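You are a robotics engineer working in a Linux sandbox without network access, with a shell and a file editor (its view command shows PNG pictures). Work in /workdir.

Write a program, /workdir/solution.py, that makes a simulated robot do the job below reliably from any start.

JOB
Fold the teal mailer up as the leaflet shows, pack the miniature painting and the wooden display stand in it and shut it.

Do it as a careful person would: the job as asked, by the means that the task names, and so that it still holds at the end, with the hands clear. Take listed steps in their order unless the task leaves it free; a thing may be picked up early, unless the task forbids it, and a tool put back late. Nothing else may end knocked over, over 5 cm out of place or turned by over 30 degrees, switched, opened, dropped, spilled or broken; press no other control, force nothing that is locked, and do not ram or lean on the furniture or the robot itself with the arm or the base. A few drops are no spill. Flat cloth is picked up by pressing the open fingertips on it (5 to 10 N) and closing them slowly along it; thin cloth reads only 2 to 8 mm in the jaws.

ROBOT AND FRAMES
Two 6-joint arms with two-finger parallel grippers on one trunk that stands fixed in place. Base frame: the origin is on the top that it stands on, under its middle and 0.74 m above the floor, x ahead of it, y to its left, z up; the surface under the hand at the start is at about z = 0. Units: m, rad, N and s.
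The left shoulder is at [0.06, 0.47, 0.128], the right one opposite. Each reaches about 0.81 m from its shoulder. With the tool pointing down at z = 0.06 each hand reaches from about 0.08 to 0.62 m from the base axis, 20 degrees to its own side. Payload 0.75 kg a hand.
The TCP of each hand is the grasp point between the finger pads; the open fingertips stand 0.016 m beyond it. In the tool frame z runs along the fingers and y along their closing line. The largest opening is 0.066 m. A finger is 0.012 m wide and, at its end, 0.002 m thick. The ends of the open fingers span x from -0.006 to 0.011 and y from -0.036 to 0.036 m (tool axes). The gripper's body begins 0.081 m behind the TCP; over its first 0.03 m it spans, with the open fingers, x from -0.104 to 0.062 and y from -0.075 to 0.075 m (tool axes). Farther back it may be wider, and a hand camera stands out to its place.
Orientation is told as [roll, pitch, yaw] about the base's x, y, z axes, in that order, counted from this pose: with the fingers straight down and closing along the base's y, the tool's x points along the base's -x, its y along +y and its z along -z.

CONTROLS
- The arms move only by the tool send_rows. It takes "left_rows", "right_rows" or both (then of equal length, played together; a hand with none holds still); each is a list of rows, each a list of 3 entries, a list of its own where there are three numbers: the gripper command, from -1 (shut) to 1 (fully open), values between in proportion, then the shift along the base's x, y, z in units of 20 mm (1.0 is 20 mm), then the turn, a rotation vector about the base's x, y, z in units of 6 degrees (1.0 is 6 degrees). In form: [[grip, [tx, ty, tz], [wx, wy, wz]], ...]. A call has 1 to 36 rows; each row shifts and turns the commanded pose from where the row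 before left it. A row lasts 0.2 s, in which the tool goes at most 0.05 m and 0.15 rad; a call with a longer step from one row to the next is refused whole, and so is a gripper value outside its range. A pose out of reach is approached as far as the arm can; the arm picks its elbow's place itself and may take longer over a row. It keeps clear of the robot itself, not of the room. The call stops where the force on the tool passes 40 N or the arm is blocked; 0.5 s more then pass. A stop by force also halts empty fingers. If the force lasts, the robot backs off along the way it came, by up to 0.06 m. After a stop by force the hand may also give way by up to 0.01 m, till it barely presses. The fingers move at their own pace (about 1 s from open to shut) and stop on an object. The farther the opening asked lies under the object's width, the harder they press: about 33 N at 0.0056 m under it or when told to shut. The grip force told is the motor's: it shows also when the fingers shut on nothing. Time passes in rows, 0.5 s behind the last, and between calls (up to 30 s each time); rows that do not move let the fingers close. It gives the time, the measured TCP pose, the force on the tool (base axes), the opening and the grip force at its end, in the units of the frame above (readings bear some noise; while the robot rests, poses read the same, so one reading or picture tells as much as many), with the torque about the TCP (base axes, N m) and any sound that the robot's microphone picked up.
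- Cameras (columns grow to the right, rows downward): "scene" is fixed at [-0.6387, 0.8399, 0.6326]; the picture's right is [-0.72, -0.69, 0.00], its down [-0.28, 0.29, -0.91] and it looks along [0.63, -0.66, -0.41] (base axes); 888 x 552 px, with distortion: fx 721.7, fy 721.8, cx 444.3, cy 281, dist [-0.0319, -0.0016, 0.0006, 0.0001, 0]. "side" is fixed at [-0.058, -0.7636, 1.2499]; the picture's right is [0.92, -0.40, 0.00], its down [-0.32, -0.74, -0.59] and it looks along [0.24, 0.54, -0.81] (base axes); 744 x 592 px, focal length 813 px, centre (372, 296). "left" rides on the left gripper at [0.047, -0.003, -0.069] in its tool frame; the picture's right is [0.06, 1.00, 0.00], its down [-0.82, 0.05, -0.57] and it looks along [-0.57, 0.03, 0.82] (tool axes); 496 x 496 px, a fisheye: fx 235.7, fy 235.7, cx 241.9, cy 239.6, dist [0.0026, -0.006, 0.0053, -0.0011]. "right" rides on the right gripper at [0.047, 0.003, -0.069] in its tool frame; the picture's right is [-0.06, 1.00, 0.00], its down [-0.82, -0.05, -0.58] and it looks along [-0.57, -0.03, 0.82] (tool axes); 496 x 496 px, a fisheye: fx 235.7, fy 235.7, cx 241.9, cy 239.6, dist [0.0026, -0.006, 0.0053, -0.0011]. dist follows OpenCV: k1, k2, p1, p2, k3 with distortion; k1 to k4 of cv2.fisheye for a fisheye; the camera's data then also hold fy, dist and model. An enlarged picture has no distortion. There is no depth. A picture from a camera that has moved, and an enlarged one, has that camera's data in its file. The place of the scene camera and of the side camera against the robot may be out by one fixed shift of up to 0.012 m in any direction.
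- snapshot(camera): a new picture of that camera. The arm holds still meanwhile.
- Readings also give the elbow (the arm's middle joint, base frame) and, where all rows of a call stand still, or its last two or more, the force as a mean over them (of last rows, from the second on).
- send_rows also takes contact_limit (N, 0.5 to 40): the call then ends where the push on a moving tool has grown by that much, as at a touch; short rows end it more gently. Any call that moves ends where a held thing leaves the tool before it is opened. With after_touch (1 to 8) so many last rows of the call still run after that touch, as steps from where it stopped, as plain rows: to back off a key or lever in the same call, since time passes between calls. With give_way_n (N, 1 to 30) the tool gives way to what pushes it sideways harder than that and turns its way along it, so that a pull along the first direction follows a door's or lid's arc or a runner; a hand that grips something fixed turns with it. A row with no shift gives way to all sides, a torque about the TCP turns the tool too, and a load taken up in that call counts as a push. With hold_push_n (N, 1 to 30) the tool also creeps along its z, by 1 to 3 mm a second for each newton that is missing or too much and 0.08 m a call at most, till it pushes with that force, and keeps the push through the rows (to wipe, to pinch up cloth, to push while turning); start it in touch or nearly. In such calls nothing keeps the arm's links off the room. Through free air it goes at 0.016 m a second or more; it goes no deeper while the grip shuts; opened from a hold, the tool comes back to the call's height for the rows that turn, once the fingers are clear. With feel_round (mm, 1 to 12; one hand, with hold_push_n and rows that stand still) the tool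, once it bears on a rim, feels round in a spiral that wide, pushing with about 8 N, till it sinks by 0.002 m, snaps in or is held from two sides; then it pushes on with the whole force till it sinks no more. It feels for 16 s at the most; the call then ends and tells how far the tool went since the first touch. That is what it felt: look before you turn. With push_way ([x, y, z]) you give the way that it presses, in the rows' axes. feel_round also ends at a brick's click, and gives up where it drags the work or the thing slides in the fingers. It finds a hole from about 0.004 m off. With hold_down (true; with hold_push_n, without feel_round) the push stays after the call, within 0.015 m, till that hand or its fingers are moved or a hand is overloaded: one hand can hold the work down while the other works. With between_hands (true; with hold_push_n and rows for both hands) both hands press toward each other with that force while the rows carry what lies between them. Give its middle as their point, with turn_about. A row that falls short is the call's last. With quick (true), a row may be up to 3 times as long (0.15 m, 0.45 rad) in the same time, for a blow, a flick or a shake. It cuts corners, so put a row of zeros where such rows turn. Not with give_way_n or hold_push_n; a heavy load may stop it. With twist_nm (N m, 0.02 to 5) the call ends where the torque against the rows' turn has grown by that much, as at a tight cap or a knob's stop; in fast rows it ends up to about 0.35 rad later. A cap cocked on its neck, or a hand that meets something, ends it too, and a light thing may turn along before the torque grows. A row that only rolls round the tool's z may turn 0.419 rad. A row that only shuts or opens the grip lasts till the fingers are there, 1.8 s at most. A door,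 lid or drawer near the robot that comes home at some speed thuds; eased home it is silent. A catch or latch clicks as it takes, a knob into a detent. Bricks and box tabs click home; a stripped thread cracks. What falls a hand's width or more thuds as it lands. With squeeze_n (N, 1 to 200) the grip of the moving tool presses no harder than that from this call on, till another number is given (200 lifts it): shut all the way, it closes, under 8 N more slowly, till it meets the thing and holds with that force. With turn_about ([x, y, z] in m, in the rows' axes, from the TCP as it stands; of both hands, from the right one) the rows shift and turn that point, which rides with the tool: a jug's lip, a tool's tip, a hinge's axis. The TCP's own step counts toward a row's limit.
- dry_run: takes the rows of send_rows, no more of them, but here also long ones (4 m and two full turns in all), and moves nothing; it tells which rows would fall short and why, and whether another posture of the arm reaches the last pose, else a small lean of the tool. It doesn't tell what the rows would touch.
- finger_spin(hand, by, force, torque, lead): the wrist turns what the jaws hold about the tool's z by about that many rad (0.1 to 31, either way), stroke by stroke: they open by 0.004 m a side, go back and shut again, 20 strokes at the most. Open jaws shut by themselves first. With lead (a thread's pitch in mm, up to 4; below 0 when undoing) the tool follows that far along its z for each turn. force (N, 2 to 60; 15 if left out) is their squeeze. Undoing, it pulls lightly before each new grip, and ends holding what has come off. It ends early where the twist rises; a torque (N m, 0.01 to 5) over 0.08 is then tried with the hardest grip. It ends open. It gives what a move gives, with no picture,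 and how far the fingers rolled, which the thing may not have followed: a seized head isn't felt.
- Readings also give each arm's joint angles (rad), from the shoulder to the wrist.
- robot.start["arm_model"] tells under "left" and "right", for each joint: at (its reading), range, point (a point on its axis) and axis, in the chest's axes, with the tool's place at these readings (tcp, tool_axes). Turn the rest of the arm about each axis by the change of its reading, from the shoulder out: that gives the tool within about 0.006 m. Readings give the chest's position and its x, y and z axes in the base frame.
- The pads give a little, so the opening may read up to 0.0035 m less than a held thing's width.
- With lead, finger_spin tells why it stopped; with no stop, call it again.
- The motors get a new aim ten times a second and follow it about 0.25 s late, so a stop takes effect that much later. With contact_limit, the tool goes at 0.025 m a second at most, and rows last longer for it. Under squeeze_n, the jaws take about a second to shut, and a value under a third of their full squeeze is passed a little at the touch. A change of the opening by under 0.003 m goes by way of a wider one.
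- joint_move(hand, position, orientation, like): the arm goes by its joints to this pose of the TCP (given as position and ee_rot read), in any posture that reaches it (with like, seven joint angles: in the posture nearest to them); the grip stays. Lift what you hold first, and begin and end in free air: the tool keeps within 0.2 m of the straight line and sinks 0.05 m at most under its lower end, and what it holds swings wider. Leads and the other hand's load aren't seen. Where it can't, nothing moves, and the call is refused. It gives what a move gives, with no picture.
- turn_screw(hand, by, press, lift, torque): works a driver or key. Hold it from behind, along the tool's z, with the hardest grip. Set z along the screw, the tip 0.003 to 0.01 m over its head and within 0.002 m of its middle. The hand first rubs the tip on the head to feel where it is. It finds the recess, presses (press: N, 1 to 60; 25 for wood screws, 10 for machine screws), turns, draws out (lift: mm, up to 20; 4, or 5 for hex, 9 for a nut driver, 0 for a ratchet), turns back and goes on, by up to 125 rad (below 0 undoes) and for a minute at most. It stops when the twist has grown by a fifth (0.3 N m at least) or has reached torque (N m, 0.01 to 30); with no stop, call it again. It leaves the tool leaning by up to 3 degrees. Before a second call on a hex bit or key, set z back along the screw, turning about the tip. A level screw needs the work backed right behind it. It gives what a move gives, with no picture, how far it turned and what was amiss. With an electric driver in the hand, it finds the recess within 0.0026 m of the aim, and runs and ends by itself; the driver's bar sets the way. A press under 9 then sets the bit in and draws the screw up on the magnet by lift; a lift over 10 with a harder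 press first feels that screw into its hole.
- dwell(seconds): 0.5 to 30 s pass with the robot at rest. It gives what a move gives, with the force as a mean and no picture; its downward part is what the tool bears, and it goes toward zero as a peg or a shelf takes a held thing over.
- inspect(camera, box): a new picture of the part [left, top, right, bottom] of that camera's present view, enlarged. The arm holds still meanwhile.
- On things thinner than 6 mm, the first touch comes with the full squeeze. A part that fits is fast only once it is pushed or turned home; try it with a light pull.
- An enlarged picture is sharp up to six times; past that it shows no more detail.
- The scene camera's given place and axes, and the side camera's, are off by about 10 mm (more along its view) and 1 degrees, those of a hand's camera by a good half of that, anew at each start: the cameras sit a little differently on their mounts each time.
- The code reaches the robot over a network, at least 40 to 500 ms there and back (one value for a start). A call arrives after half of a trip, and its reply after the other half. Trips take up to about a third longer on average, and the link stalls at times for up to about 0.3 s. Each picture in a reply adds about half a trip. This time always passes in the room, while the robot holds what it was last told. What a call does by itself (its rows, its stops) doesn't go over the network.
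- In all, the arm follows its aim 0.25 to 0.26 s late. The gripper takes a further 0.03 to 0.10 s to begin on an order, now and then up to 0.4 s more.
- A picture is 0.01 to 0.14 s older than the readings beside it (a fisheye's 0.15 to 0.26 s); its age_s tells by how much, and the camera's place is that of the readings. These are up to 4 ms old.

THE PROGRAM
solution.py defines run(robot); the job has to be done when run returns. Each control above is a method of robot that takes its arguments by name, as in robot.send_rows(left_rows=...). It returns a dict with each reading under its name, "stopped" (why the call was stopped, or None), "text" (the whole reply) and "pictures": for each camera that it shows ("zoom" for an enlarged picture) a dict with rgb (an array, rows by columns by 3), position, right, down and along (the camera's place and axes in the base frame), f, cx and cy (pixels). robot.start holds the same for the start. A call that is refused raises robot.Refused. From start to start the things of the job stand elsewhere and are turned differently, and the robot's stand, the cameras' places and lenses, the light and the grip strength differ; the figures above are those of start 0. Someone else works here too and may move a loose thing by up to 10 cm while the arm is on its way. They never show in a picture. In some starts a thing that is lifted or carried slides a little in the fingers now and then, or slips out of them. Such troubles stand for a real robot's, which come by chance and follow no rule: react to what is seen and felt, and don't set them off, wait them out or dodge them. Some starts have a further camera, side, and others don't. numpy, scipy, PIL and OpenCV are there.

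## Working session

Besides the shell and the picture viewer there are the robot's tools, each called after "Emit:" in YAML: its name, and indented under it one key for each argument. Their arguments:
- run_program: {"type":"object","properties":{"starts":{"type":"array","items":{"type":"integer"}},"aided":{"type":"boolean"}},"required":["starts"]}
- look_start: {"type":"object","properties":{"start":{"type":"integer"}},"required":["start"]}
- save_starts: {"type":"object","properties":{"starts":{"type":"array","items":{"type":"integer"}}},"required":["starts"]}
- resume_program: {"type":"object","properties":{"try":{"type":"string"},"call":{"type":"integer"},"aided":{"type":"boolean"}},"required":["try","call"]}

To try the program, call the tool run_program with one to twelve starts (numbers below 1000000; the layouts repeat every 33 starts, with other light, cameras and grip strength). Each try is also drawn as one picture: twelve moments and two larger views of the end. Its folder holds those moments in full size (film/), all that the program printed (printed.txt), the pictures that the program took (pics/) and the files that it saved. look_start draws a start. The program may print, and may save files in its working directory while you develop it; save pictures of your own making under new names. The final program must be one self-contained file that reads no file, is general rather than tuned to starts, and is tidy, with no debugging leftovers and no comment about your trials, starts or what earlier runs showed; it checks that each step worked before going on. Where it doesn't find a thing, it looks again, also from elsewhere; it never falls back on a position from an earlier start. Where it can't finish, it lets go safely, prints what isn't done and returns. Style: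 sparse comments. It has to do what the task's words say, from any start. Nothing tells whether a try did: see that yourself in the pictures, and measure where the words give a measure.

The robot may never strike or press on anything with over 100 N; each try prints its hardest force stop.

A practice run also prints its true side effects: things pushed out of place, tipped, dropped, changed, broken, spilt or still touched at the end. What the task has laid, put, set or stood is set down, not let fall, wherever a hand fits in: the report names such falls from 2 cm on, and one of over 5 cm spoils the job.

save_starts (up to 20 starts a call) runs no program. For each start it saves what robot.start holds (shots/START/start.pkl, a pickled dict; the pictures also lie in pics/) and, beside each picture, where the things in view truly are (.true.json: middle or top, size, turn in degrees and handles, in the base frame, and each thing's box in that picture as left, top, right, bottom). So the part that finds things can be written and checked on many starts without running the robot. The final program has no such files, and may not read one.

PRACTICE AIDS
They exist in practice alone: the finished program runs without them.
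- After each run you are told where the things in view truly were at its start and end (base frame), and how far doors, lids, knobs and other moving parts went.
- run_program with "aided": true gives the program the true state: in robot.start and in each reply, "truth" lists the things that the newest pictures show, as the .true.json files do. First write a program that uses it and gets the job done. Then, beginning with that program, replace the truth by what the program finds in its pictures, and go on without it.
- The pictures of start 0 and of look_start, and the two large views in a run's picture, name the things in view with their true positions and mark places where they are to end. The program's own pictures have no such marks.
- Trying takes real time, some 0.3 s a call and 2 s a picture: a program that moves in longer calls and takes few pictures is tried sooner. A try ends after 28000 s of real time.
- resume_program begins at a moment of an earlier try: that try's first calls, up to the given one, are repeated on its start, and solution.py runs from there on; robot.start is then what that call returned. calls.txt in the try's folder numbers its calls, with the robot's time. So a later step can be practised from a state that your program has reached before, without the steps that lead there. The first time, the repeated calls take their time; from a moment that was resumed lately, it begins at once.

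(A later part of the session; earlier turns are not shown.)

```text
truly, at the end (base frame, m): teal mailer middle [0.243, 0.044, 0.002], turned -94.0 degrees; miniature painting middle [0.249, 0.08, 0.011], turned 177.0 degrees; teal mailer inside top [0.247, 0.044, 0.003], turned -94.0 degrees; wooden display stand middle [0.243, 0.009, 0.011], turned 174.0 degrees; teal mailer left wall top middle [0.251, 0.149, 0.064], turned to 94.9 degrees (shut 90.0, open 0.0); teal mailer left front ear middle [0.214, 0.152, 0.033], turned to 89.6 degrees (shut 90.0, open 0.0); teal mailer left lid wing middle [0.251, 0.141, 0.039], turned to 89.9 degrees (shut 90.0, open 0.0); teal mailer left outer wall middle [0.252, 0.152, 0.033], turned to 89.6 degrees (shut 90.0, open 0.0); teal mailer left inner wall middle [0.251, 0.145, 0.033], turned to 85.2 degrees (shut 90.0, open 0.0); teal mailer left back ear middle [0.287, 0.146, 0.031], turned to 89.6 degrees (shut 90.0, open 0.0); teal mailer right wall top middle [0.235, -0.061, 0.064], turned to 93.6 degrees (shut 90.0, open 0.0); teal mailer lid middle [0.244, 0.044, 0.062], turned to 91.0 degrees (shut 90.0, open 0.0); teal mailer front wall middle [0.176, 0.049, 0.033], turned to 87.4 degrees (shut 90.0, open 0.0); teal mailer tuck flap middle [0.18, 0.049, 0.032], turned to 88.6 degrees (shut 90.0, open 0.0); teal mailer right front ear middle [0.198, -0.058, 0.033], turned to 89.6 degrees (shut 90.0, open 0.0); teal mailer right outer wall middle [0.235, -0.064, 0.033], turned to 89.6 degrees (shut 90.0, open 0.0)
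truly, parts that move: teal mailer left lid wing turns from 90 (shut) to 0 (open) degrees: 0 at the start, 0 to 157 on the way, 89.9 at the end; teal mailer tuck flap turns from 90 (shut) to 0 (open) degrees: -0 at the start, -0 to 115.6 on the way, 88.6 at the end; teal mailer lid turns from 90 (shut) to 0 (open) degrees: -0 at the start, -1 to 91.4 on the way, 91 at the end; teal mailer left back ear turns from 90 (shut) to 0 (open) degrees: 0 at the start, 0 to 143.9 on the way, 89.6 at the end; teal mailer back wall turns from 90 (shut) to 0 (open) degrees: -0 at the start, -0.1 to 90.3 on the way, 88.8 at the end; teal mailer right lid wing turns from 90 (shut) to 0 (open) degrees: 0 at the start, 0 to 156.9 on the way, 89.7 at the end; teal mailer right inner wall turns from 90 (shut) to 0 (open) degrees: 0 at the start, 0 to 108.9 on the way, 85.4 at the end; teal mailer left outer wall turns from 90 (shut) to 0 (open) degrees: 0 at the start, 0 to 90.4 on the way, 89.6 at the end
The mailer is folded up, packed and shut.

start 1058: the program ran to its end; ended at 878 s after 435 calls; force stops 0; side effects: none; picture: runs/097_start1058/film.png
truly, at the start (base frame, m): teal mailer middle [0.179, 0.086, 0.002], turned -96.0 degrees; miniature painting middle [0.418, 0.399, 0.008], turned -112.0 degrees; teal mailer inside top [0.183, 0.086, 0.003], turned -96.0 degrees; wooden display stand middle [0.162, -0.361, 0.008], turned -157.0 degrees; teal mailer right lid wing middle [0.361, -0.055, 0.002], turned to 0.0 degrees (shut 90.0, open 0.0); teal mailer right back ear middle [0.261, -0.058, 0.002], turned to 0.0 degrees (shut 90.0, open 0.0); teal mailer lid middle [0.373, 0.065, 0.002], turned to -0.0 degrees (shut 90.0, open 0.0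); teal mailer back wall middle [0.277, 0.076, 0.002], turned to -0.0 degrees (shut 90.0, open 0.0); orange colour block middle [0.338, -0.24, 0.008], turned -7.0 degrees; teal mailer tuck flap middle [0.465, 0.055, 0.002], turned to -0.0 degrees (shut 90.0, open 0.0); teal mailer right outer wall middle [0.164, -0.053, 0.002], turned to 0.0 degrees (shut 90.0, open 0.0); teal mailer right wall top middle [0.16, -0.087, 0.002], turned to 0.0 degrees (shut 90.0, open 0.0); teal mailer left back ear middle [0.29, 0.21, 0.002], turned to 0.0 degrees (shut 90.0, open 0.0); teal mailer right inner wall middle [0.157, -0.121, 0.002], turned to 0.0 degrees (shut 90.0, open 0.0); teal mailer left lid wing middle [0.387, 0.185, 0.002], turned to 0.0 degrees (shut 90.0, open 0.0); teal mailer left outer wall middle [0.194, 0.226, 0.002], turned to 0.0 degrees (shut 90.0, open 0.0)
truly, at the end (base frame, m): teal mailer middle [0.226, 0.015, 0.002], turned -97.0 degrees; miniature painting middle [0.23, 0.05, 0.011], turned -7.0 degrees; teal mailer inside top [0.23, 0.015, 0.003], turned -97.0 degrees; wooden display stand middle [0.222, -0.021, 0.011], turned -7.0 degrees; teal mailer left wall top middle [0.239, 0.12, 0.064], turned to 94.9 degrees (shut 90.0, open 0.0); teal mailer right wall top middle [0.213, -0.089, 0.065], turned to 88.3 degrees (shut 90.0, open 0.0); teal mailer left front ear middle [0.201, 0.124, 0.033], turned to 89.6 degrees (shut 90.0, open 0.0); teal mailer left outer wall middle [0.239, 0.123, 0.033], turned to 89.6 degrees (shut 90.0, open 0.0); teal mailer left lid wing middle [0.24, 0.111, 0.039], turned to 90.0 degrees (shut 90.0, open 0.0); teal mailer left inner wall middle [0.238, 0.116, 0.033], turned to 85.1 degrees (shut 90.0, open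 0.0); teal mailer right front ear middle [0.175, -0.084, 0.033], turned to 89.6 degrees (shut 90.0, open 0.0); teal mailer right outer wall middle [0.212, -0.092, 0.033], turned to 89.5 degrees (shut 90.0, open 0.0); teal mailer right lid wing middle [0.216, -0.081, 0.039], turned to 89.8 degrees (shut 90.0, open 0.0); teal mailer left back ear middle [0.276, 0.115, 0.033], turned to 89.6 degrees (shut 90.0, open 0.0); teal mailer right inner wall middle [0.213, -0.085, 0.034], turned to 91.1 degrees (shut 90.0, open 0.0); teal mailer right back ear middle [0.25, -0.094, 0.033], turned to 89.6 degrees (shut 90.0, open 0.0)
truly, parts that move: teal mailer right lid wing turns from 90 (shut) to 0 (open) degrees: 0 at the start, 0 to 159 on the way, 89.8 at the end; teal mailer right back ear turns from 90 (shut) to 0 (open) degrees: 0 at the start, 0 to 142.2 on the way, 89.6 at the end; teal mailer lid turns from 90 (shut) to 0 (open) degrees: -0 at the start, -2.2 to 93.8 on the way, 93.8 at the end; teal mailer back wall turns from 90 (shut) to 0 (open) degrees: -0 at the start, -0.1 to 132.6 on the way, 87.5 at the end; teal mailer tuck flap turns from 90 (shut) to 0 (open) degrees: -0 at the start, -0 to 115.4 on the way, 85.5 at the end; teal mailer right outer wall turns from 90 (shut) to 0 (open) degrees: 0 at the start, 0 to 90.4 on the way, 89.5 at the end; teal mailer right wall top turns from 90 (shut) to 0 (open) degrees: 0 at the start, 0 to 99.7 on the way, 88.3 at the end; teal mailer left back ear turns from 90 (shut) to 0 (open) degrees: 0 at the start, 0 to 137.8 on the way, 89.6 at the end
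The mailer is folded up, packed and shut.

start 1059: the program ran to its end; ended at 891 s after 462 calls; force stops 0; side effects: none; picture: runs/097_start1059/film.png
truly, at the start (base frame, m): teal mailer middle [0.172, 0.101, 0.002], turned -78.0 degrees; miniature painting middle [0.294, 0.36, 0.008], turned -11.0 degrees; teal mailer inside top [0.176, 0.101, 0.003], turned -78.0 degrees; wooden display stand middle [0.028, -0.261, 0.008], turned 49.0 degrees; teal mailer right back ear middle [0.295, -0.011, 0.002], turned to 0.0 degrees (shut 90.0, open 0.0); teal mailer right outer wall middle [0.201, -0.036, 0.002], turned to 0.0 degrees (shut 90.0, open 0.0); teal mailer right wall top middle [0.208, -0.071, 0.002], turned to 0.0 degrees (shut 90.0, open 0.0); teal mailer right lid wing middle [0.389, 0.023, 0.002], turned to 0.0 degrees (shut 90.0, open 0.0); teal mailer right inner wall middle [0.216, -0.104, 0.002], turned to 0.0 degrees (shut 90.0, open 0.0); teal mailer back wall middle [0.268, 0.121, 0.002], turned to -0.0 degrees (shut 90.0, open 0.0); teal mailer lid middle [0.362, 0.141, 0.002], turned to -0.0 degrees (shut 90.0, open 0.0); teal mailer right front ear middle [0.106, -0.051, 0.002], turned to -0.0 degrees (shut 90.0, open 0.0); orange colour block middle [0.338, -0.24, 0.008], turned -7.0 degrees; teal mailer front wall middle [0.077, 0.08, 0.002], turned to 0.0 degrees (shut 90.0, open 0.0); teal mailer tuck flap middle [0.453, 0.16, 0.002], turned to -0.0 degrees (shut 90.0, open 0.0); teal mailer left back ear middle [0.239, 0.252, 0.002], turned to 0.0 degrees (shut 90.0, open 0.0)
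truly, at the end (base frame, m): teal mailer middle [0.242, 0.042, 0.002], turned -93.0 degrees; miniature painting middle [0.244, 0.076, 0.011], turned -3.0 degrees; teal mailer inside top [0.246, 0.041, 0.003], turned -93.0 degrees; wooden display stand middle [0.24, 0.008, 0.011], turned 177.0 degrees; teal mailer left wall top middle [0.249, 0.147, 0.064], turned to 94.9 degrees (shut 90.0, open 0.0); teal mailer left front ear middle [0.21, 0.149, 0.033], turned to 89.6 degrees (shut 90.0, open 0.0); teal mailer left lid wing middle [0.248, 0.139, 0.039], turned to 89.2 degrees (shut 90.0, open 0.0); teal mailer left outer wall middle [0.249, 0.15, 0.033], turned to 89.6 degrees (shut 90.0, open 0.0); teal mailer left inner wall middle [0.248, 0.143, 0.033], turned to 85.2 degrees (shut 90.0, open 0.0); teal mailer left back ear middle [0.285, 0.144, 0.031], turned to 89.6 degrees (shut 90.0, open 0.0); teal mailer right wall top middle [0.236, -0.063, 0.064], turned to 93.8 degrees (shut 90.0, open 0.0); teal mailer lid middle [0.243, 0.042, 0.063], turned to 90.6 degrees (shut 90.0, open 0.0); teal mailer front wall middle [0.174, 0.046, 0.033], turned to 87.1 degrees (shut 90.0, open 0.0); teal mailer tuck flap middle [0.178, 0.046, 0.033], turned to 88.9 degrees (shut 90.0, open 0.0); teal mailer right front ear middle [0.198, -0.061, 0.033], turned to 89.6 degrees (shut 90.0, open 0.0); teal mailer right outer wall middle [0.236, -0.067, 0.033], turned to 89.6 degrees (shut 90.0, open 0.0)
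truly, parts that move: teal mailer right back ear turns from 90 (shut) to 0 (open) degrees: 0 at the start, 0 to 140.3 on the way, 89.6 at the end; teal mailer right outer wall turns from 90 (shut) to 0 (open) degrees: 0 at the start, 0 to 90.4 on the way, 89.6 at the end; teal mailer right wall top turns from 90 (shut) to 0 (open) degrees: 0 at the start, 0 to 99.5 on the way, 93.8 at the end; teal mailer right lid wing turns from 90 (shut) to 0 (open) degrees: 0 at the start, -0.1 to 157.8 on the way, 90.3 at the end; teal mailer right inner wall turns from 90 (shut) to 0 (open) degrees: 0 at the start, 0 to 110 on the way, 85.3 at the end; teal mailer back wall turns from 90 (shut) to 0 (open) degrees: -0 at the start, -0.1 to 91.1 on the way, 91 at the end; teal mailer lid turns from 90 (shut) to 0 (open) degrees: -0 at the start, -1.7 to 90.6 on the way, 90.6 at the end; teal mailer right front ear turns from 90 (shut) to 0 (open) degrees: -0 at the start, -36.8 to 138.2 on the way, 89.6 at the end
The mailer is folded up, packed and shut.

start 1060: the program ran to its end; ended at 907 s after 445 calls; force stops 0; side effects: none; picture: runs/097_start1060/film.png
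truly, at the start (base frame, m): teal mailer middle [0.15, -0.006, 0.002], turned -76.0 degrees; miniature painting middle [0.349, 0.304, 0.008], turned -65.0 degrees; teal mailer inside top [0.154, -0.005, 0.003], turned -76.0 degrees; wooden display stand middle [0.212, -0.468, 0.008], turned -96.0 degrees; teal mailer lid middle [0.339, 0.041, 0.002], turned to -0.0 degrees (shut 90.0, open 0.0); teal mailer left lid wing middle [0.311, 0.159, 0.002], turned to 0.0 degrees (shut 90.0, open 0.0); teal mailer tuck flap middle [0.429, 0.064, 0.002], turned to -0.0 degrees (shut 90.0, open 0.0); teal mailer back wall middle [0.245, 0.018, 0.002], turned to -0.0 degrees (shut 90.0, open 0.0); orange colour block middle [0.288, -0.34, 0.008], turned -7.0 degrees; teal mailer left back ear middle [0.211, 0.148, 0.002], turned to 0.0 degrees (shut 90.0, open 0.0); teal mailer right back ear middle [0.277, -0.113, 0.002], turned to 0.0 degrees (shut 90.0, open 0.0); blue colour block middle [0.488, 0.12, 0.008], turned -177.0 degrees; teal mailer right lid wing middle [0.37, -0.075, 0.002], turned to 0.0 degrees (shut 90.0, open 0.0); leaflet middle [0.478, -0.409, 0.133], turned -94.0 degrees; teal mailer right inner wall middle [0.201, -0.209, 0.002], turned to 0.0 degrees (shut 90.0, open 0.0); teal mailer right wall top middle [0.193, -0.176, 0.002], turned to 0.0 degrees (shut 90.0, open 0.0)
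truly, at the end (base frame, m): teal mailer middle [0.241, 0.018, 0.002], turned -94.0 degrees; miniature painting middle [0.242, 0.052, 0.011], turned -3.0 degrees; teal mailer inside top [0.245, 0.018, 0.003], turned -94.0 degrees; wooden display stand middle [0.239, -0.016, 0.011], turned 176.0 degrees; teal mailer left wall top middle [0.248, 0.123, 0.064], turned to 95.0 degrees (shut 90.0, open 0.0); teal mailer right wall top middle [0.234, -0.087, 0.064], turned to 94.4 degrees (shut 90.0, open 0.0); teal mailer left front ear middle [0.21, 0.125, 0.033], turned to 89.6 degrees (shut 90.0, open 0.0); teal mailer left outer wall middle [0.248, 0.126, 0.033], turned to 89.6 degrees (shut 90.0, open 0.0); teal mailer left lid wing middle [0.25, 0.115, 0.039], turned to 88.9 degrees (shut 90.0, open 0.0); teal mailer left inner wall middle [0.248, 0.119, 0.033], turned to 84.9 degrees (shut 90.0, open 0.0); teal mailer right front ear middle [0.196, -0.085, 0.033], turned to 89.6 degrees (shut 90.0, open 0.0); teal mailer right outer wall middle [0.234, -0.09, 0.033], turned to 89.6 degrees (shut 90.0, open 0.0); teal mailer left back ear middle [0.285, 0.12, 0.033], turned to 89.6 degrees (shut 90.0, open 0.0); teal mailer right lid wing middle [0.238, -0.079, 0.039], turned to 89.6 degrees (shut 90.0, open 0.0); orange colour block middle [0.288, -0.34, 0.008], turned -7.0 degrees; teal mailer right inner wall middle [0.235, -0.083, 0.033], turned to 85.0 degrees (shut 90.0, open 0.0)
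truly, parts that move: teal mailer lid turns from 90 (shut) to 0 (open) degrees: -0 at the start, -2.9 to 94.1 on the way, 94 at the end; teal mailer left lid wing turns from 90 (shut) to 0 (open) degrees: 0 at the start, 0 to 158.1 on the way, 88.9 at the end; teal mailer tuck flap turns from 90 (shut) to 0 (open) degrees: -0 at the start, -0 to 115.8 on the way, 85.2 at the end; teal mailer back wall turns from 90 (shut) to 0 (open) degrees: -0 at the start, -0.1 to 132.1 on the way, 87.4 at the end; teal mailer left back ear turns from 90 (shut) to 0 (open) degrees: 0 at the start, 0 to 139.5 on the way, 89.6 at the end; teal mailer right back ear turns from 90 (shut) to 0 (open) degrees: 0 at the start, 0 to 140.6 on the way, 89.6 at the end; teal mailer right lid wing turns from 90 (shut) to 0 (open) degrees: 0 at the start, -0.1 to 156.7 on the way, 89.6 at the end; teal mailer right inner wall turns from 90 (shut) to 0 (open) degrees: 0 at the start, 0 to 108.6 on the way, 85 at the end
The mailer is folded up, packed and shut.

start 1061: the program ran to its end; ended at 931 s after 520 calls; force stops 0; side effects: none; picture: runs/097_start1061/film.png
truly, at the start (base frame, m): teal mailer middle [0.163, 0.096, 0.002], turned -82.0 degrees; miniature painting middle [0.271, 0.33, 0.008], turned 15.0 degrees; teal mailer inside top [0.167, 0.097, 0.003], turned -82.0 degrees; wooden display stand middle [0.188, -0.34, 0.008], turned 68.0 degrees; teal mailer right lid wing middle [0.373, 0.003, 0.002], turned to 0.0 degrees (shut 90.0, open 0.0); teal mailer right back ear middle [0.276, -0.025, 0.002], turned to 0.0 degrees (shut 90.0, open 0.0); teal mailer lid middle [0.355, 0.122, 0.002], turned to -0.0 degrees (shut 90.0, open 0.0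); teal mailer right outer wall middle [0.181, -0.043, 0.002], turned to 0.0 degrees (shut 90.0, open 0.0); teal mailer right wall top middle [0.186, -0.077, 0.002], turned to 0.0 degrees (shut 90.0, open 0.0); teal mailer back wall middle [0.26, 0.109, 0.002], turned to -0.0 degrees (shut 90.0, open 0.0); teal mailer right inner wall middle [0.191, -0.111, 0.002], turned to 0.0 degrees (shut 90.0, open 0.0); orange colour block middle [0.338, -0.24, 0.008], turned -7.0 degrees; teal mailer tuck flap middle [0.447, 0.135, 0.002], turned to -0.0 degrees (shut 90.0, open 0.0); teal mailer left lid wing middle [0.341, 0.242, 0.002], turned to 0.0 degrees (shut 90.0, open 0.0); teal mailer left back ear middle [0.24, 0.243, 0.002], turned to 0.0 degrees (shut 90.0, open 0.0); teal mailer right front ear middle [0.085, -0.05, 0.002], turned to -0.0 degrees (shut 90.0, open 0.0)
truly, at the end (base frame, m): teal mailer middle [0.252, 0.039, 0.002], turned -94.0 degrees; miniature painting middle [0.256, 0.073, 0.011], turned 176.0 degrees; teal mailer inside top [0.256, 0.039, 0.003], turned -94.0 degrees; wooden display stand middle [0.249, 0.004, 0.011], turned 176.0 degrees; teal mailer left wall top middle [0.26, 0.144, 0.064], turned to 95.0 degrees (shut 90.0, open 0.0); teal mailer left front ear middle [0.222, 0.147, 0.033], turned to 89.6 degrees (shut 90.0, open 0.0); teal mailer left lid wing middle [0.262, 0.136, 0.039], turned to 89.3 degrees (shut 90.0, open 0.0); teal mailer left outer wall middle [0.261, 0.147, 0.033], turned to 89.6 degrees (shut 90.0, open 0.0); teal mailer left inner wall middle [0.26, 0.141, 0.033], turned to 85.3 degrees (shut 90.0, open 0.0); teal mailer left back ear middle [0.298, 0.141, 0.033], turned to 89.6 degrees (shut 90.0,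 open 0.0); teal mailer right wall top middle [0.244, -0.066, 0.064], turned to 92.9 degrees (shut 90.0, open 0.0); teal mailer lid middle [0.256, 0.039, 0.063], turned to 93.3 degrees (shut 90.0, open 0.0); teal mailer right front ear middle [0.206, -0.063, 0.033], turned to 89.6 degrees (shut 90.0, open 0.0); teal mailer front wall middle [0.184, 0.044, 0.033], turned to 86.6 degrees (shut 90.0, open 0.0); teal mailer right outer wall middle [0.244, -0.069, 0.033], turned to 89.6 degrees (shut 90.0, open 0.0); teal mailer tuck flap middle [0.19, 0.044, 0.033], turned to 85.9 degrees (shut 90.0, open 0.0)
truly, parts that move: teal mailer right lid wing turns from 90 (shut) to 0 (open) degrees: 0 at the start, 0 to 151.1 on the way, 89.3 at the end; teal mailer right back ear turns from 90 (shut) to 0 (open) degrees: 0 at the start, 0 to 137.5 on the way, 89.5 at the end; teal mailer lid turns from 90 (shut) to 0 (open) degrees: -0 at the start, -0.7 to 93.3 on the way, 93.3 at the end; teal mailer right outer wall turns from 90 (shut) to 0 (open) degrees: 0 at the start, 0 to 90.4 on the way, 89.6 at the end; teal mailer right wall top turns from 90 (shut) to 0 (open) degrees: 0 at the start, 0 to 98.6 on the way, 92.9 at the end; teal mailer back wall turns from 90 (shut) to 0 (open) degrees: -0 at the start, -0 to 89.7 on the way, 88.2 at the end; teal mailer right inner wall turns from 90 (shut) to 0 (open) degrees: 0 at the start, 0 to 109.1 on the way, 86.3 at the end; teal mailer tuck flap turns from 90 (shut) to 0 (open) degrees: -0 at the start, -0.1 to 118.9 on the way, 85.9 at the end
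Backing off: the fingers came down on the display stand.
The mailer is folded up, packed and shut.

start 1062: the program ran to its end; ended at 908 s after 481 calls; force stops 0; side effects: none; picture: runs/097_start1062/film.png
truly, at the start (base frame, m): teal mailer middle [0.204, 0.03, 0.002], turned -68.0 degrees; miniature painting middle [0.344, 0.318, 0.008], turned -21.0 degrees; teal mailer inside top [0.207, 0.031, 0.003], turned -68.0 degrees; wooden display stand middle [0.133, -0.251, 0.008], turned 138.0 degrees; teal mailer left lid wing middle [0.34, 0.216, 0.002], turned to 0.0 degrees (shut 90.0, open 0.0); teal mailer right back ear middle [0.344, -0.058, 0.002], turned to 0.0 degrees (shut 90.0, open 0.0); teal mailer lid middle [0.384, 0.103, 0.002], turned to -0.0 degrees (shut 90.0, open 0.0); teal mailer tuck flap middle [0.47, 0.138, 0.002], turned to -0.0 degrees (shut 90.0, open 0.0); teal mailer left back ear middle [0.243, 0.191, 0.002], turned to 0.0 degrees (shut 90.0, open 0.0); teal mailer right lid wing middle [0.431, -0.008, 0.002], turned to 0.0 degrees (shut 90.0, open 0.0); teal mailer right outer wall middle [0.257, -0.1, 0.002], turned to 0.0 degrees (shut 90.0, open 0.0); teal mailer right wall top middle [0.27, -0.132, 0.002], turned to 0.0 degrees (shut 90.0, open 0.0); teal mailer back wall middle [0.295, 0.067, 0.002], turned to -0.0 degrees (shut 90.0, open 0.0); teal mailer right inner wall middle [0.283, -0.164, 0.002], turned to 0.0 degrees (shut 90.0, open 0.0); blue colour block middle [0.538, 0.22, 0.008], turned -177.0 degrees; orange colour block middle [0.338, -0.24, 0.008], turned -7.0 degrees
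truly, at the end (base frame, m): teal mailer middle [0.249, 0.033, 0.002], turned -95.0 degrees; miniature painting middle [0.253, 0.07, 0.011], turned -5.0 degrees; teal mailer inside top [0.253, 0.033, 0.003], turned -95.0 degrees; wooden display stand middle [0.245, -0.003, 0.011], turned -5.0 degrees; teal mailer left wall top middle [0.257, 0.138, 0.064], turned to 94.9 degrees (shut 90.0, open 0.0); teal mailer left front ear middle [0.219, 0.141, 0.033], turned to 89.6 degrees (shut 90.0, open 0.0); teal mailer left lid wing middle [0.256, 0.13, 0.039], turned to 90.2 degrees (shut 90.0, open 0.0); teal mailer left outer wall middle [0.258, 0.141, 0.033], turned to 89.6 degrees (shut 90.0, open 0.0); teal mailer left inner wall middle [0.257, 0.134, 0.033], turned to 84.5 degrees (shut 90.0, open 0.0); teal mailer right wall top middle [0.24, -0.072, 0.064], turned to 94.0 degrees (shut 90.0, open 0.0); teal mailer left back ear middle [0.293, 0.135, 0.031], turned to 89.6 degrees (shut 90.0, open 0.0); teal mailer right front ear middle [0.202, -0.068, 0.033], turned to 89.6 degrees (shut 90.0, open 0.0); teal mailer right outer wall middle [0.24, -0.075, 0.033], turned to 89.6 degrees (shut 90.0, open 0.0); teal mailer right lid wing middle [0.24, -0.063, 0.039], turned to 89.8 degrees (shut 90.0, open 0.0); teal mailer right inner wall middle [0.24, -0.068, 0.033], turned to 85.3 degrees (shut 90.0, open 0.0); teal mailer lid middle [0.249, 0.033, 0.062], turned to 90.8 degrees (shut 90.0, open 0.0)
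truly, parts that move: teal mailer left lid wing turns from 90 (shut) to 0 (open) degrees: 0 at the start, 0 to 156.5 on the way, 90.2 at the end; teal mailer right back ear turns from 90 (shut) to 0 (open) degrees: 0 at the start, 0 to 140.4 on the way, 89.6 at the end; teal mailer lid turns from 90 (shut) to 0 (open) degrees: -0 at the start, -3.8 to 90.8 on the way, 90.8 at the end; teal mailer tuck flap turns from 90 (shut) to 0 (open) degrees: -0 at the start, -0 to 113.4 on the way, 88.7 at the end; teal mailer left back ear turns from 90 (shut) to 0 (open) degrees: 0 at the start, 0 to 141.3 on the way, 89.6 at the end; teal mailer right lid wing turns from 90 (shut) to 0 (open) degrees: 0 at the start, -0.1 to 157.1 on the way, 89.8 at the end; teal mailer right outer wall turns from 90 (shut) to 0 (open) degrees: 0 at the start, 0 to 90.4 on the way, 89.6 at the end; teal mailer right wall top turns from 90 (shut) to 0 (open) degrees: 0 at the start, 0 to 99.5 on the way, 94 at the end
The mailer is folded up, packed and shut.
```

Emit:
run_program:
  starts: [1063,1064,1065,1066,1067,1068,1069,1070,1071,1072]

```text
start 1063: the program ran to its end; ended at 834 s after 424 calls; force stops 0; side effects: none; picture: runs/098_start1063/film.png
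truly, at the start (base frame, m): teal mailer middle [0.187, 0.011, 0.002], turned -71.0 degrees; miniature painting middle [0.406, 0.289, 0.008], turned -6.0 degrees; teal mailer inside top [0.19, 0.012, 0.003], turned -71.0 degrees; wooden display stand middle [0.095, -0.231, 0.008], turned -52.0 degrees; teal mailer right outer wall middle [0.232, -0.122, 0.002], turned to 0.0 degrees (shut 90.0, open 0.0); teal mailer right wall top middle [0.244, -0.155, 0.002], turned to 0.0 degrees (shut 90.0, open 0.0); teal mailer right back ear middle [0.322, -0.085, 0.002], turned to 0.0 degrees (shut 90.0, open 0.0); teal mailer right inner wall middle [0.255, -0.187, 0.002], turned to 0.0 degrees (shut 90.0, open 0.0); teal mailer left lid wing middle [0.333, 0.189, 0.002], turned to 0.0 degrees (shut 90.0, open 0.0); teal mailer right front ear middle [0.139, -0.148, 0.002], turned to -0.0 degrees (shut 90.0, open 0.0); orange colour block middle [0.338, -0.24, 0.008], turned -7.0 degrees; teal mailer left back ear middle [0.234, 0.17, 0.002], turned to 0.0 degrees (shut 90.0, open 0.0); teal mailer back wall middle [0.279, 0.043, 0.002], turned to -0.0 degrees (shut 90.0, open 0.0); teal mailer lid middle [0.37, 0.074, 0.002], turned to -0.0 degrees (shut 90.0, open 0.0); teal mailer right lid wing middle [0.411, -0.039, 0.002], turned to 0.0 degrees (shut 90.0, open 0.0); teal mailer front wall middle [0.094, -0.021, 0.002], turned to 0.0 degrees (shut 90.0, open 0.0)
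truly, at the end (base frame, m): teal mailer middle [0.239, 0.045, 0.002], turned -89.0 degrees; miniature painting middle [0.238, 0.08, 0.011], turned 2.0 degrees; teal mailer inside top [0.243, 0.045, 0.003], turned -89.0 degrees; wooden display stand middle [0.239, 0.011, 0.011], turned -178.0 degrees; teal mailer left wall top middle [0.237, 0.151, 0.064], turned to 94.9 degrees (shut 90.0, open 0.0); teal mailer left front ear middle [0.199, 0.15, 0.033], turned to 89.6 degrees (shut 90.0, open 0.0); teal mailer left lid wing middle [0.239, 0.143, 0.039], turned to 89.1 degrees (shut 90.0, open 0.0); teal mailer left outer wall middle [0.237, 0.154, 0.033], turned to 89.6 degrees (shut 90.0, open 0.0); teal mailer left inner wall middle [0.237, 0.147, 0.033], turned to 85.1 degrees (shut 90.0, open 0.0); teal mailer left back ear middle [0.274, 0.151, 0.032], turned to 89.6 degrees (shut 90.0, open 0.0); teal mailer right wall top middle [0.241, -0.06, 0.064], turned to 92.7 degrees (shut 90.0, open 0.0); teal mailer lid middle [0.242, 0.045, 0.062], turned to 92.9 degrees (shut 90.0, open 0.0); teal mailer right front ear middle [0.204, -0.061, 0.033], turned to 89.6 degrees (shut 90.0, open 0.0); teal mailer front wall middle [0.171, 0.044, 0.033], turned to 87.4 degrees (shut 90.0, open 0.0); orange colour block middle [0.338, -0.241, 0.008], turned -6.0 degrees; teal mailer tuck flap middle [0.176, 0.044, 0.032], turned to 86.5 degrees (shut 90.0, open 0.0)
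truly, parts that move: teal mailer right outer wall turns from 90 (shut) to 0 (open) degrees: 0 at the start, -0.1 to 90.4 on the way, 89.6 at the end; teal mailer right wall top turns from 90 (shut) to 0 (open) degrees: 0 at the start, 0 to 99.6 on the way, 92.7 at the end; teal mailer right back ear turns from 90 (shut) to 0 (open) degrees: 0 at the start, 0 to 142.2 on the way, 89.6 at the end; teal mailer right inner wall turns from 90 (shut) to 0 (open) degrees: 0 at the start, 0 to 108.3 on the way, 86.5 at the end; teal mailer left lid wing turns from 90 (shut) to 0 (open) degrees: 0 at the start, 0 to 157 on the way, 89.1 at the end; teal mailer right front ear turns from 90 (shut) to 0 (open) degrees: -0 at the start, -42.3 to 140.9 on the way, 89.6 at the end; teal mailer left back ear turns from 90 (shut) to 0 (open) degrees: 0 at the start, 0 to 139.5 on the way, 89.6 at the end; teal mailer back wall turns from 90 (shut) to 0 (open) degrees: -0 at the start, -0.1 to 91.1 on the way, 88.5 at the end
The mailer is folded up, packed and shut.

start 1064: the program ran to its end; ended at 947 s after 445 calls; force stops 1, the hardest at 40 N; side effects: none; picture: runs/098_start1064/film.png
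truly, at the start (base frame, m): teal mailer middle [0.174, 0.028, 0.002], turned -60.0 degrees; miniature painting middle [0.346, 0.367, 0.008], turned 132.0 degrees; teal mailer inside top [0.177, 0.03, 0.003], turned -60.0 degrees; wooden display stand middle [0.239, -0.435, 0.008], turned -142.0 degrees; teal mailer right inner wall middle [0.279, -0.152, 0.002], turned to 0.0 degrees (shut 90.0, open 0.0); teal mailer right wall top middle [0.262, -0.123, 0.002], turned to 0.0 degrees (shut 90.0, open 0.0); teal mailer right outer wall middle [0.244, -0.093, 0.002], turned to 0.0 degrees (shut 90.0, open 0.0); teal mailer right back ear middle [0.325, -0.039, 0.002], turned to 0.0 degrees (shut 90.0, open 0.0); orange colour block middle [0.338, -0.29, 0.008], turned -7.0 degrees; teal mailer lid middle [0.342, 0.126, 0.002], turned to -0.0 degrees (shut 90.0, open 0.0); teal mailer right front ear middle [0.158, -0.137, 0.002], turned to -0.0 degrees (shut 90.0, open 0.0); teal mailer left lid wing middle [0.282, 0.231, 0.002], turned to 0.0 degrees (shut 90.0, open 0.0); teal mailer back wall middle [0.258, 0.078, 0.002], turned to -0.0 degrees (shut 90.0, open 0.0); teal mailer tuck flap middle [0.422, 0.173, 0.002], turned to -0.0 degrees (shut 90.0, open 0.0); teal mailer right lid wing middle [0.404, 0.023, 0.002], turned to 0.0 degrees (shut 90.0, open 0.0); teal mailer left back ear middle [0.189, 0.194, 0.002], turned to 0.0 degrees (shut 90.0, open 0.0)
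truly, at the end (base frame, m): teal mailer middle [0.263, 0.024, 0.002], turned -94.0 degrees; miniature painting middle [0.266, 0.058, 0.011], turned 178.0 degrees; teal mailer inside top [0.267, 0.024, 0.003], turned -94.0 degrees; wooden display stand middle [0.262, -0.011, 0.011], turned -4.0 degrees; teal mailer left wall top middle [0.27, 0.129, 0.064], turned to 95.0 degrees (shut 90.0, open 0.0); teal mailer left front ear middle [0.232, 0.132, 0.033], turned to 89.6 degrees (shut 90.0, open 0.0); teal mailer left lid wing middle [0.27, 0.121, 0.04], turned to 89.0 degrees (shut 90.0, open 0.0); teal mailer left outer wall middle [0.271, 0.133, 0.033], turned to 89.6 degrees (shut 90.0, open 0.0); teal mailer left inner wall middle [0.27, 0.125, 0.033], turned to 84.4 degrees (shut 90.0, open 0.0); teal mailer right wall top middle [0.256, -0.081, 0.064], turned to 91.2 degrees (shut 90.0, open 0.0); teal mailer left back ear middle [0.307, 0.127, 0.032], turned to 89.6 degrees (shut 90.0, open 0.0); teal mailer right front ear middle [0.218, -0.078, 0.033], turned to 89.6 degrees (shut 90.0, open 0.0); teal mailer right outer wall middle [0.256, -0.084, 0.033], turned to 89.6 degrees (shut 90.0, open 0.0); teal mailer right lid wing middle [0.257, -0.073, 0.04], turned to 89.0 degrees (shut 90.0, open 0.0); teal mailer right inner wall middle [0.256, -0.077, 0.033], turned to 88.2 degrees (shut 90.0, open 0.0); teal mailer lid middle [0.265, 0.024, 0.063], turned to 91.0 degrees (shut 90.0, open 0.0)
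truly, parts that move: teal mailer right inner wall turns from 90 (shut) to 0 (open) degrees: 0 at the start, 0 to 108.9 on the way, 88.2 at the end; teal mailer right wall top turns from 90 (shut) to 0 (open) degrees: 0 at the start, -0.1 to 98.2 on the way, 91.2 at the end; teal mailer right outer wall turns from 90 (shut) to 0 (open) degrees: 0 at the start, 0 to 90.4 on the way, 89.6 at the end; teal mailer right back ear turns from 90 (shut) to 0 (open) degrees: 0 at the start, -0.1 to 140.2 on the way, 89.6 at the end; teal mailer lid turns from 90 (shut) to 0 (open) degrees: -0 at the start, -0.7 to 91 on the way, 91 at the end; teal mailer right front ear turns from 90 (shut) to 0 (open) degrees: -0 at the start, -59.1 to 138.1 on the way, 89.6 at the end; teal mailer left lid wing turns from 90 (shut) to 0 (open) degrees: 0 at the start, 0 to 148.3 on the way, 89 at the end; teal mailer back wall turns from 90 (shut) to 0 (open) degrees: -0 at the start, -0.1 to 132.4 on the way, 90 at the end
Backing off: a hand was stopped on its way.
The mailer is folded up, packed and shut.

start 1065: the program ran to its end; ended at 900 s after 437 calls; force stops 1, the hardest at 40 N; side effects: none; picture: runs/098_start1065/film.png
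truly, at the start (base frame, m): teal mailer middle [0.181, 0.0, 0.002], turned -73.0 degrees; miniature painting middle [0.366, 0.282, 0.008], turned -175.0 degrees; teal mailer inside top [0.184, 0.002, 0.003], turned -73.0 degrees; wooden display stand middle [0.023, -0.207, 0.008], turned 160.0 degrees; teal mailer right back ear middle [0.313, -0.099, 0.002], turned to 0.0 degrees (shut 90.0, open 0.0); teal mailer right lid wing middle [0.404, -0.056, 0.002], turned to 0.0 degrees (shut 90.0, open 0.0); teal mailer left lid wing middle [0.332, 0.174, 0.002], turned to 0.0 degrees (shut 90.0, open 0.0); teal mailer right inner wall middle [0.243, -0.199, 0.002], turned to 0.0 degrees (shut 90.0, open 0.0); teal mailer right wall top middle [0.233, -0.166, 0.002], turned to 0.0 degrees (shut 90.0, open 0.0); teal mailer right outer wall middle [0.222, -0.133, 0.002], turned to 0.0 degrees (shut 90.0, open 0.0); teal mailer left back ear middle [0.233, 0.158, 0.002], turned to 0.0 degrees (shut 90.0, open 0.0); teal mailer lid middle [0.366, 0.058, 0.002], turned to -0.0 degrees (shut 90.0, open 0.0); orange colour block middle [0.338, -0.34, 0.008], turned -7.0 degrees; teal mailer tuck flap middle [0.455, 0.086, 0.002], turned to -0.0 degrees (shut 90.0, open 0.0); blue colour block middle [0.538, 0.12, 0.008], turned -177.0 degrees; teal mailer back wall middle [0.274, 0.03, 0.002], turned to -0.0 degrees (shut 90.0, open 0.0)
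truly, at the end (base frame, m): teal mailer middle [0.231, 0.004, 0.002], turned -96.0 degrees; miniature painting middle [0.232, 0.037, 0.011], turned -6.0 degrees; teal mailer inside top [0.235, 0.003, 0.003], turned -96.0 degrees; wooden display stand middle [0.23, -0.035, 0.011], turned -6.0 degrees; teal mailer left wall top middle [0.242, 0.108, 0.064], turned to 94.9 degrees (shut 90.0, open 0.0); teal mailer right wall top middle [0.22, -0.101, 0.065], turned to 90.2 degrees (shut 90.0, open 0.0); teal mailer left front ear middle [0.204, 0.112, 0.033], turned to 89.6 degrees (shut 90.0, open 0.0); teal mailer left outer wall middle [0.242, 0.112, 0.033], turned to 89.6 degrees (shut 90.0, open 0.0); teal mailer left lid wing middle [0.244, 0.1, 0.039], turned to 89.1 degrees (shut 90.0, open 0.0); teal mailer left inner wall middle [0.241, 0.105, 0.033], turned to 85.0 degrees (shut 90.0, open 0.0); teal mailer right front ear middle [0.182, -0.097, 0.033], turned to 89.6 degrees (shut 90.0, open 0.0); teal mailer right outer wall middle [0.22, -0.104, 0.033], turned to 89.5 degrees (shut 90.0, open 0.0); teal mailer right lid wing middle [0.224, -0.093, 0.039], turned to 89.5 degrees (shut 90.0, open 0.0); teal mailer right inner wall middle [0.22, -0.097, 0.033], turned to 89.1 degrees (shut 90.0, open 0.0); teal mailer left back ear middle [0.279, 0.104, 0.033], turned to 89.6 degrees (shut 90.0, open 0.0); orange colour block middle [0.338, -0.34, 0.008], turned -7.0 degrees
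truly, parts that move: teal mailer right back ear turns from 90 (shut) to 0 (open) degrees: 0 at the start, 0 to 138 on the way, 89.6 at the end; teal mailer right lid wing turns from 90 (shut) to 0 (open) degrees: 0 at the start, 0 to 155 on the way, 89.5 at the end; teal mailer left lid wing turns from 90 (shut) to 0 (open) degrees: 0 at the start, 0 to 155.4 on the way, 89.1 at the end; teal mailer right inner wall turns from 90 (shut) to 0 (open) degrees: 0 at the start, 0 to 108.7 on the way, 89.1 at the end; teal mailer right wall top turns from 90 (shut) to 0 (open) degrees: 0 at the start, 0 to 99.6 on the way, 90.2 at the end; teal mailer right outer wall turns from 90 (shut) to 0 (open) degrees: 0 at the start, 0 to 90.4 on the way, 89.5 at the end; teal mailer left back ear turns from 90 (shut) to 0 (open) degrees: 0 at the start, 0 to 141.3 on the way, 89.6 at the end; teal mailer lid turns from 90 (shut) to 0 (open) degrees: -0 at the start, -2.3 to 94.1 on the way, 94.1 at the end
Backing off: a hand was stopped on its way.
The mailer is folded up, packed and shut.

start 1066: the program ran to its end; ended at 913 s after 443 calls; force stops 0; side effects: none; picture: runs/098_start1066/film.png
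truly, at the start (base frame, m): teal mailer middle [0.158, 0.003, 0.002], turned -93.0 degrees; miniature painting middle [0.434, 0.264, 0.008], turned -21.0 degrees; teal mailer inside top [0.162, 0.002, 0.003], turned -93.0 degrees; wooden display stand middle [0.146, -0.337, 0.008], turned -123.0 degrees; teal mailer left lid wing middle [0.361, 0.112, 0.002], turned to 0.0 degrees (shut 90.0, open 0.0); teal mailer right back ear middle [0.247, -0.138, 0.002], turned to 0.0 degrees (shut 90.0, open 0.0); teal mailer right lid wing middle [0.347, -0.129, 0.002], turned to 0.0 degrees (shut 90.0, open 0.0); teal mailer left back ear middle [0.263, 0.132, 0.002], turned to 0.0 degrees (shut 90.0, open 0.0); teal mailer lid middle [0.352, -0.009, 0.002], turned to -0.0 degrees (shut 90.0, open 0.0); teal mailer back wall middle [0.256, -0.003, 0.002], turned to -0.0 degrees (shut 90.0, open 0.0); teal mailer right outer wall middle [0.15, -0.137, 0.002], turned to 0.0 degrees (shut 90.0, open 0.0); teal mailer right wall top middle [0.148, -0.172, 0.002], turned to 0.0 degrees (shut 90.0, open 0.0); blue colour block middle [0.488, 0.17, 0.008], turned -177.0 degrees; teal mailer tuck flap middle [0.445, -0.014, 0.002], turned to -0.0 degrees (shut 90.0, open 0.0); teal mailer right inner wall middle [0.146, -0.206, 0.002], turned to 0.0 degrees (shut 90.0, open 0.0); orange colour block middle [0.288, -0.29, 0.008], turned -7.0 degrees
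truly, at the end (base frame, m): teal mailer middle [0.263, 0.005, 0.002], turned -96.0 degrees; miniature painting middle [0.266, 0.039, 0.011], turned -6.0 degrees; teal mailer inside top [0.267, 0.005, 0.003], turned -96.0 degrees; wooden display stand middle [0.262, -0.029, 0.011], turned -6.0 degrees; teal mailer left wall top middle [0.273, 0.11, 0.064], turned to 95.0 degrees (shut 90.0, open 0.0); teal mailer right wall top middle [0.252, -0.099, 0.064], turned to 93.8 degrees (shut 90.0, open 0.0); teal mailer left front ear middle [0.235, 0.114, 0.033], turned to 89.6 degrees (shut 90.0, open 0.0); orange colour block middle [0.288, -0.29, 0.008], turned -7.0 degrees; teal mailer left outer wall middle [0.273, 0.113, 0.033], turned to 89.6 degrees (shut 90.0, open 0.0); teal mailer left lid wing middle [0.274, 0.102, 0.039], turned to 89.1 degrees (shut 90.0, open 0.0); teal mailer right front ear middle [0.214, -0.096, 0.033], turned to 89.6 degrees (shut 90.0, open 0.0); teal mailer left inner wall middle [0.273, 0.106, 0.033], turned to 84.8 degrees (shut 90.0, open 0.0); teal mailer right outer wall middle [0.252, -0.103, 0.033], turned to 89.6 degrees (shut 90.0, open 0.0); teal mailer right lid wing middle [0.255, -0.092, 0.039], turned to 89.5 degrees (shut 90.0, open 0.0); teal mailer right inner wall middle [0.253, -0.096, 0.033], turned to 85.6 degrees (shut 90.0, open 0.0); teal mailer left back ear middle [0.31, 0.106, 0.032], turned to 89.6 degrees (shut 90.0, open 0.0)
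truly, parts that move: teal mailer left lid wing turns from 90 (shut) to 0 (open) degrees: 0 at the start, 0 to 158.8 on the way, 89.1 at the end; teal mailer right back ear turns from 90 (shut) to 0 (open) degrees: 0 at the start, 0 to 142.7 on the way, 89.6 at the end; teal mailer right lid wing turns from 90 (shut) to 0 (open) degrees: 0 at the start, -1.4 to 158.2 on the way, 89.5 at the end; teal mailer left back ear turns from 90 (shut) to 0 (open) degrees: 0 at the start, 0 to 136 on the way, 89.6 at the end; teal mailer lid turns from 90 (shut) to 0 (open) degrees: -0 at the start, -1.6 to 93.1 on the way, 93 at the end; teal mailer back wall turns from 90 (shut) to 0 (open) degrees: -0 at the start, -0.1 to 132.3 on the way, 87.8 at the end; teal mailer right outer wall turns from 90 (shut) to 0 (open) degrees: 0 at the start, 0 to 90.4 on the way, 89.6 at the end; teal mailer right wall top turns from 90 (shut) to 0 (open) degrees: 0 at the start, 0 to 98.9 on the way, 93.8 at the end
The mailer is folded up, packed and shut.

start 1067: the program ran to its end; ended at 869 s after 455 calls; force stops 0; side effects: none; picture: runs/098_start1067/film.png
truly, at the start (base frame, m): teal mailer middle [0.196, -0.067, 0.002], turned -69.0 degrees; miniature painting middle [0.318, 0.318, 0.008], turned 98.0 degrees; teal mailer inside top [0.2, -0.066, 0.003], turned -69.0 degrees; wooden display stand middle [0.014, -0.305, 0.008], turned -74.0 degrees; teal mailer left lid wing middle [0.337, 0.114, 0.002], turned to 0.0 degrees (shut 90.0, open 0.0); teal mailer right inner wall middle [0.269, -0.263, 0.002], turned to 0.0 degrees (shut 90.0, open 0.0); orange colour block middle [0.338, -0.34, 0.008], turned -7.0 degrees; teal mailer right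 wall top middle [0.257, -0.231, 0.002], turned to 0.0 degrees (shut 90.0, open 0.0); teal mailer lid middle [0.378, 0.001, 0.002], turned to -0.0 degrees (shut 90.0, open 0.0); teal mailer right back ear middle [0.334, -0.16, 0.002], turned to 0.0 degrees (shut 90.0, open 0.0); teal mailer right outer wall middle [0.245, -0.199, 0.002], turned to 0.0 degrees (shut 90.0, open 0.0); teal mailer left back ear middle [0.239, 0.093, 0.002], turned to 0.0 degrees (shut 90.0, open 0.0); teal mailer back wall middle [0.288, -0.033, 0.002], turned to -0.0 degrees (shut 90.0, open 0.0); teal mailer tuck flap middle [0.465, 0.033, 0.002], turned to -0.0 degrees (shut 90.0, open 0.0); teal mailer right lid wing middle [0.422, -0.112, 0.002], turned to 0.0 degrees (shut 90.0, open 0.0); leaflet middle [0.532, -0.409, 0.133], turned -95.0 degrees
truly, at the end (base frame, m): teal mailer middle [0.251, 0.002, 0.002], turned -98.0 degrees; miniature painting middle [0.257, 0.035, 0.011], turned 172.0 degrees; teal mailer inside top [0.255, 0.001, 0.003], turned -98.0 degrees; wooden display stand middle [0.245, -0.033, 0.011], turned -8.0 degrees; teal mailer right wall top middle [0.235, -0.102, 0.065], turned to 89.8 degrees (shut 90.0, open 0.0); teal mailer left wall top middle [0.266, 0.106, 0.064], turned to 94.9 degrees (shut 90.0, open 0.0); teal mailer left front ear middle [0.228, 0.111, 0.033], turned to 89.6 degrees (shut 90.0, open 0.0); teal mailer right front ear middle [0.198, -0.097, 0.033], turned to 89.6 degrees (shut 90.0, open 0.0); teal mailer right outer wall middle [0.235, -0.106, 0.033], turned to 89.6 degrees (shut 90.0, open 0.0); teal mailer right lid wing middle [0.239, -0.095, 0.039], turned to 89.1 degrees (shut 90.0, open 0.0); teal mailer right inner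 wall middle [0.236, -0.099, 0.034], turned to 89.6 degrees (shut 90.0, open 0.0); teal mailer left outer wall middle [0.266, 0.109, 0.033], turned to 89.6 degrees (shut 90.0, open 0.0); teal mailer left lid wing middle [0.267, 0.098, 0.039], turned to 88.8 degrees (shut 90.0, open 0.0); teal mailer left inner wall middle [0.265, 0.102, 0.033], turned to 84.9 degrees (shut 90.0, open 0.0); teal mailer right back ear middle [0.272, -0.108, 0.032], turned to 89.6 degrees (shut 90.0, open 0.0); teal mailer left back ear middle [0.303, 0.1, 0.032], turned to 89.6 degrees (shut 90.0, open 0.0)
truly, parts that move: teal mailer left lid wing turns from 90 (shut) to 0 (open) degrees: 0 at the start, 0 to 154.3 on the way, 88.8 at the end; teal mailer right inner wall turns from 90 (shut) to 0 (open) degrees: 0 at the start, 0 to 109 on the way, 89.6 at the end; teal mailer right wall top turns from 90 (shut) to 0 (open) degrees: 0 at the start, 0 to 99.5 on the way, 89.8 at the end; teal mailer lid turns from 90 (shut) to 0 (open) degrees: -0 at the start, -2.3 to 93.2 on the way, 93.1 at the end; teal mailer right back ear turns from 90 (shut) to 0 (open) degrees: 0 at the start, 0 to 139.7 on the way, 89.6 at the end; teal mailer right outer wall turns from 90 (shut) to 0 (open) degrees: 0 at the start, 0 to 90.4 on the way, 89.6 at the end; teal mailer left back ear turns from 90 (shut) to 0 (open) degrees: 0 at the start, 0 to 138.4 on the way, 89.6 at the end; teal mailer back wall turns from 90 (shut) to 0 (open) degrees: -0 at the start, -0.1 to 132 on the way, 87.9 at the end
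The mailer is folded up, packed and shut.

start 1068: the program ran to its end; ended at 878 s after 453 calls; force stops 0; side effects: none; picture: runs/098_start1068/film.png
truly, at the start (base frame, m): teal mailer middle [0.163, 0.093, 0.002], turned -91.0 degrees; miniature painting middle [0.314, 0.383, 0.008], turned 176.0 degrees; teal mailer inside top [0.167, 0.093, 0.003], turned -91.0 degrees; wooden display stand middle [0.236, -0.267, 0.008], turned -158.0 degrees; teal mailer right lid wing middle [0.357, -0.031, 0.002], turned to 0.0 degrees (shut 90.0, open 0.0); teal mailer right back ear middle [0.258, -0.044, 0.002], turned to 0.0 degrees (shut 90.0, open 0.0); teal mailer lid middle [0.358, 0.089, 0.002], turned to -0.0 degrees (shut 90.0, open 0.0); teal mailer back wall middle [0.262, 0.091, 0.002], turned to -0.0 degrees (shut 90.0, open 0.0); teal mailer tuck flap middle [0.451, 0.088, 0.002], turned to -0.0 degrees (shut 90.0, open 0.0); teal mailer right outer wall middle [0.161, -0.047, 0.002], turned to 0.0 degrees (shut 90.0, open 0.0); teal mailer right wall top middle [0.16, -0.082, 0.002], turned to 0.0 degrees (shut 90.0, open 0.0); orange colour block middle [0.338, -0.24, 0.008], turned -7.0 degrees; teal mailer right inner wall middle [0.159, -0.116, 0.002], turned to 0.0 degrees (shut 90.0, open 0.0); teal mailer left back ear middle [0.263, 0.226, 0.002], turned to 0.0 degrees (shut 90.0, open 0.0); teal mailer left lid wing middle [0.362, 0.21, 0.002], turned to 0.0 degrees (shut 90.0, open 0.0); teal mailer left inner wall middle [0.167, 0.302, 0.002], turned to 0.0 degrees (shut 90.0, open 0.0)
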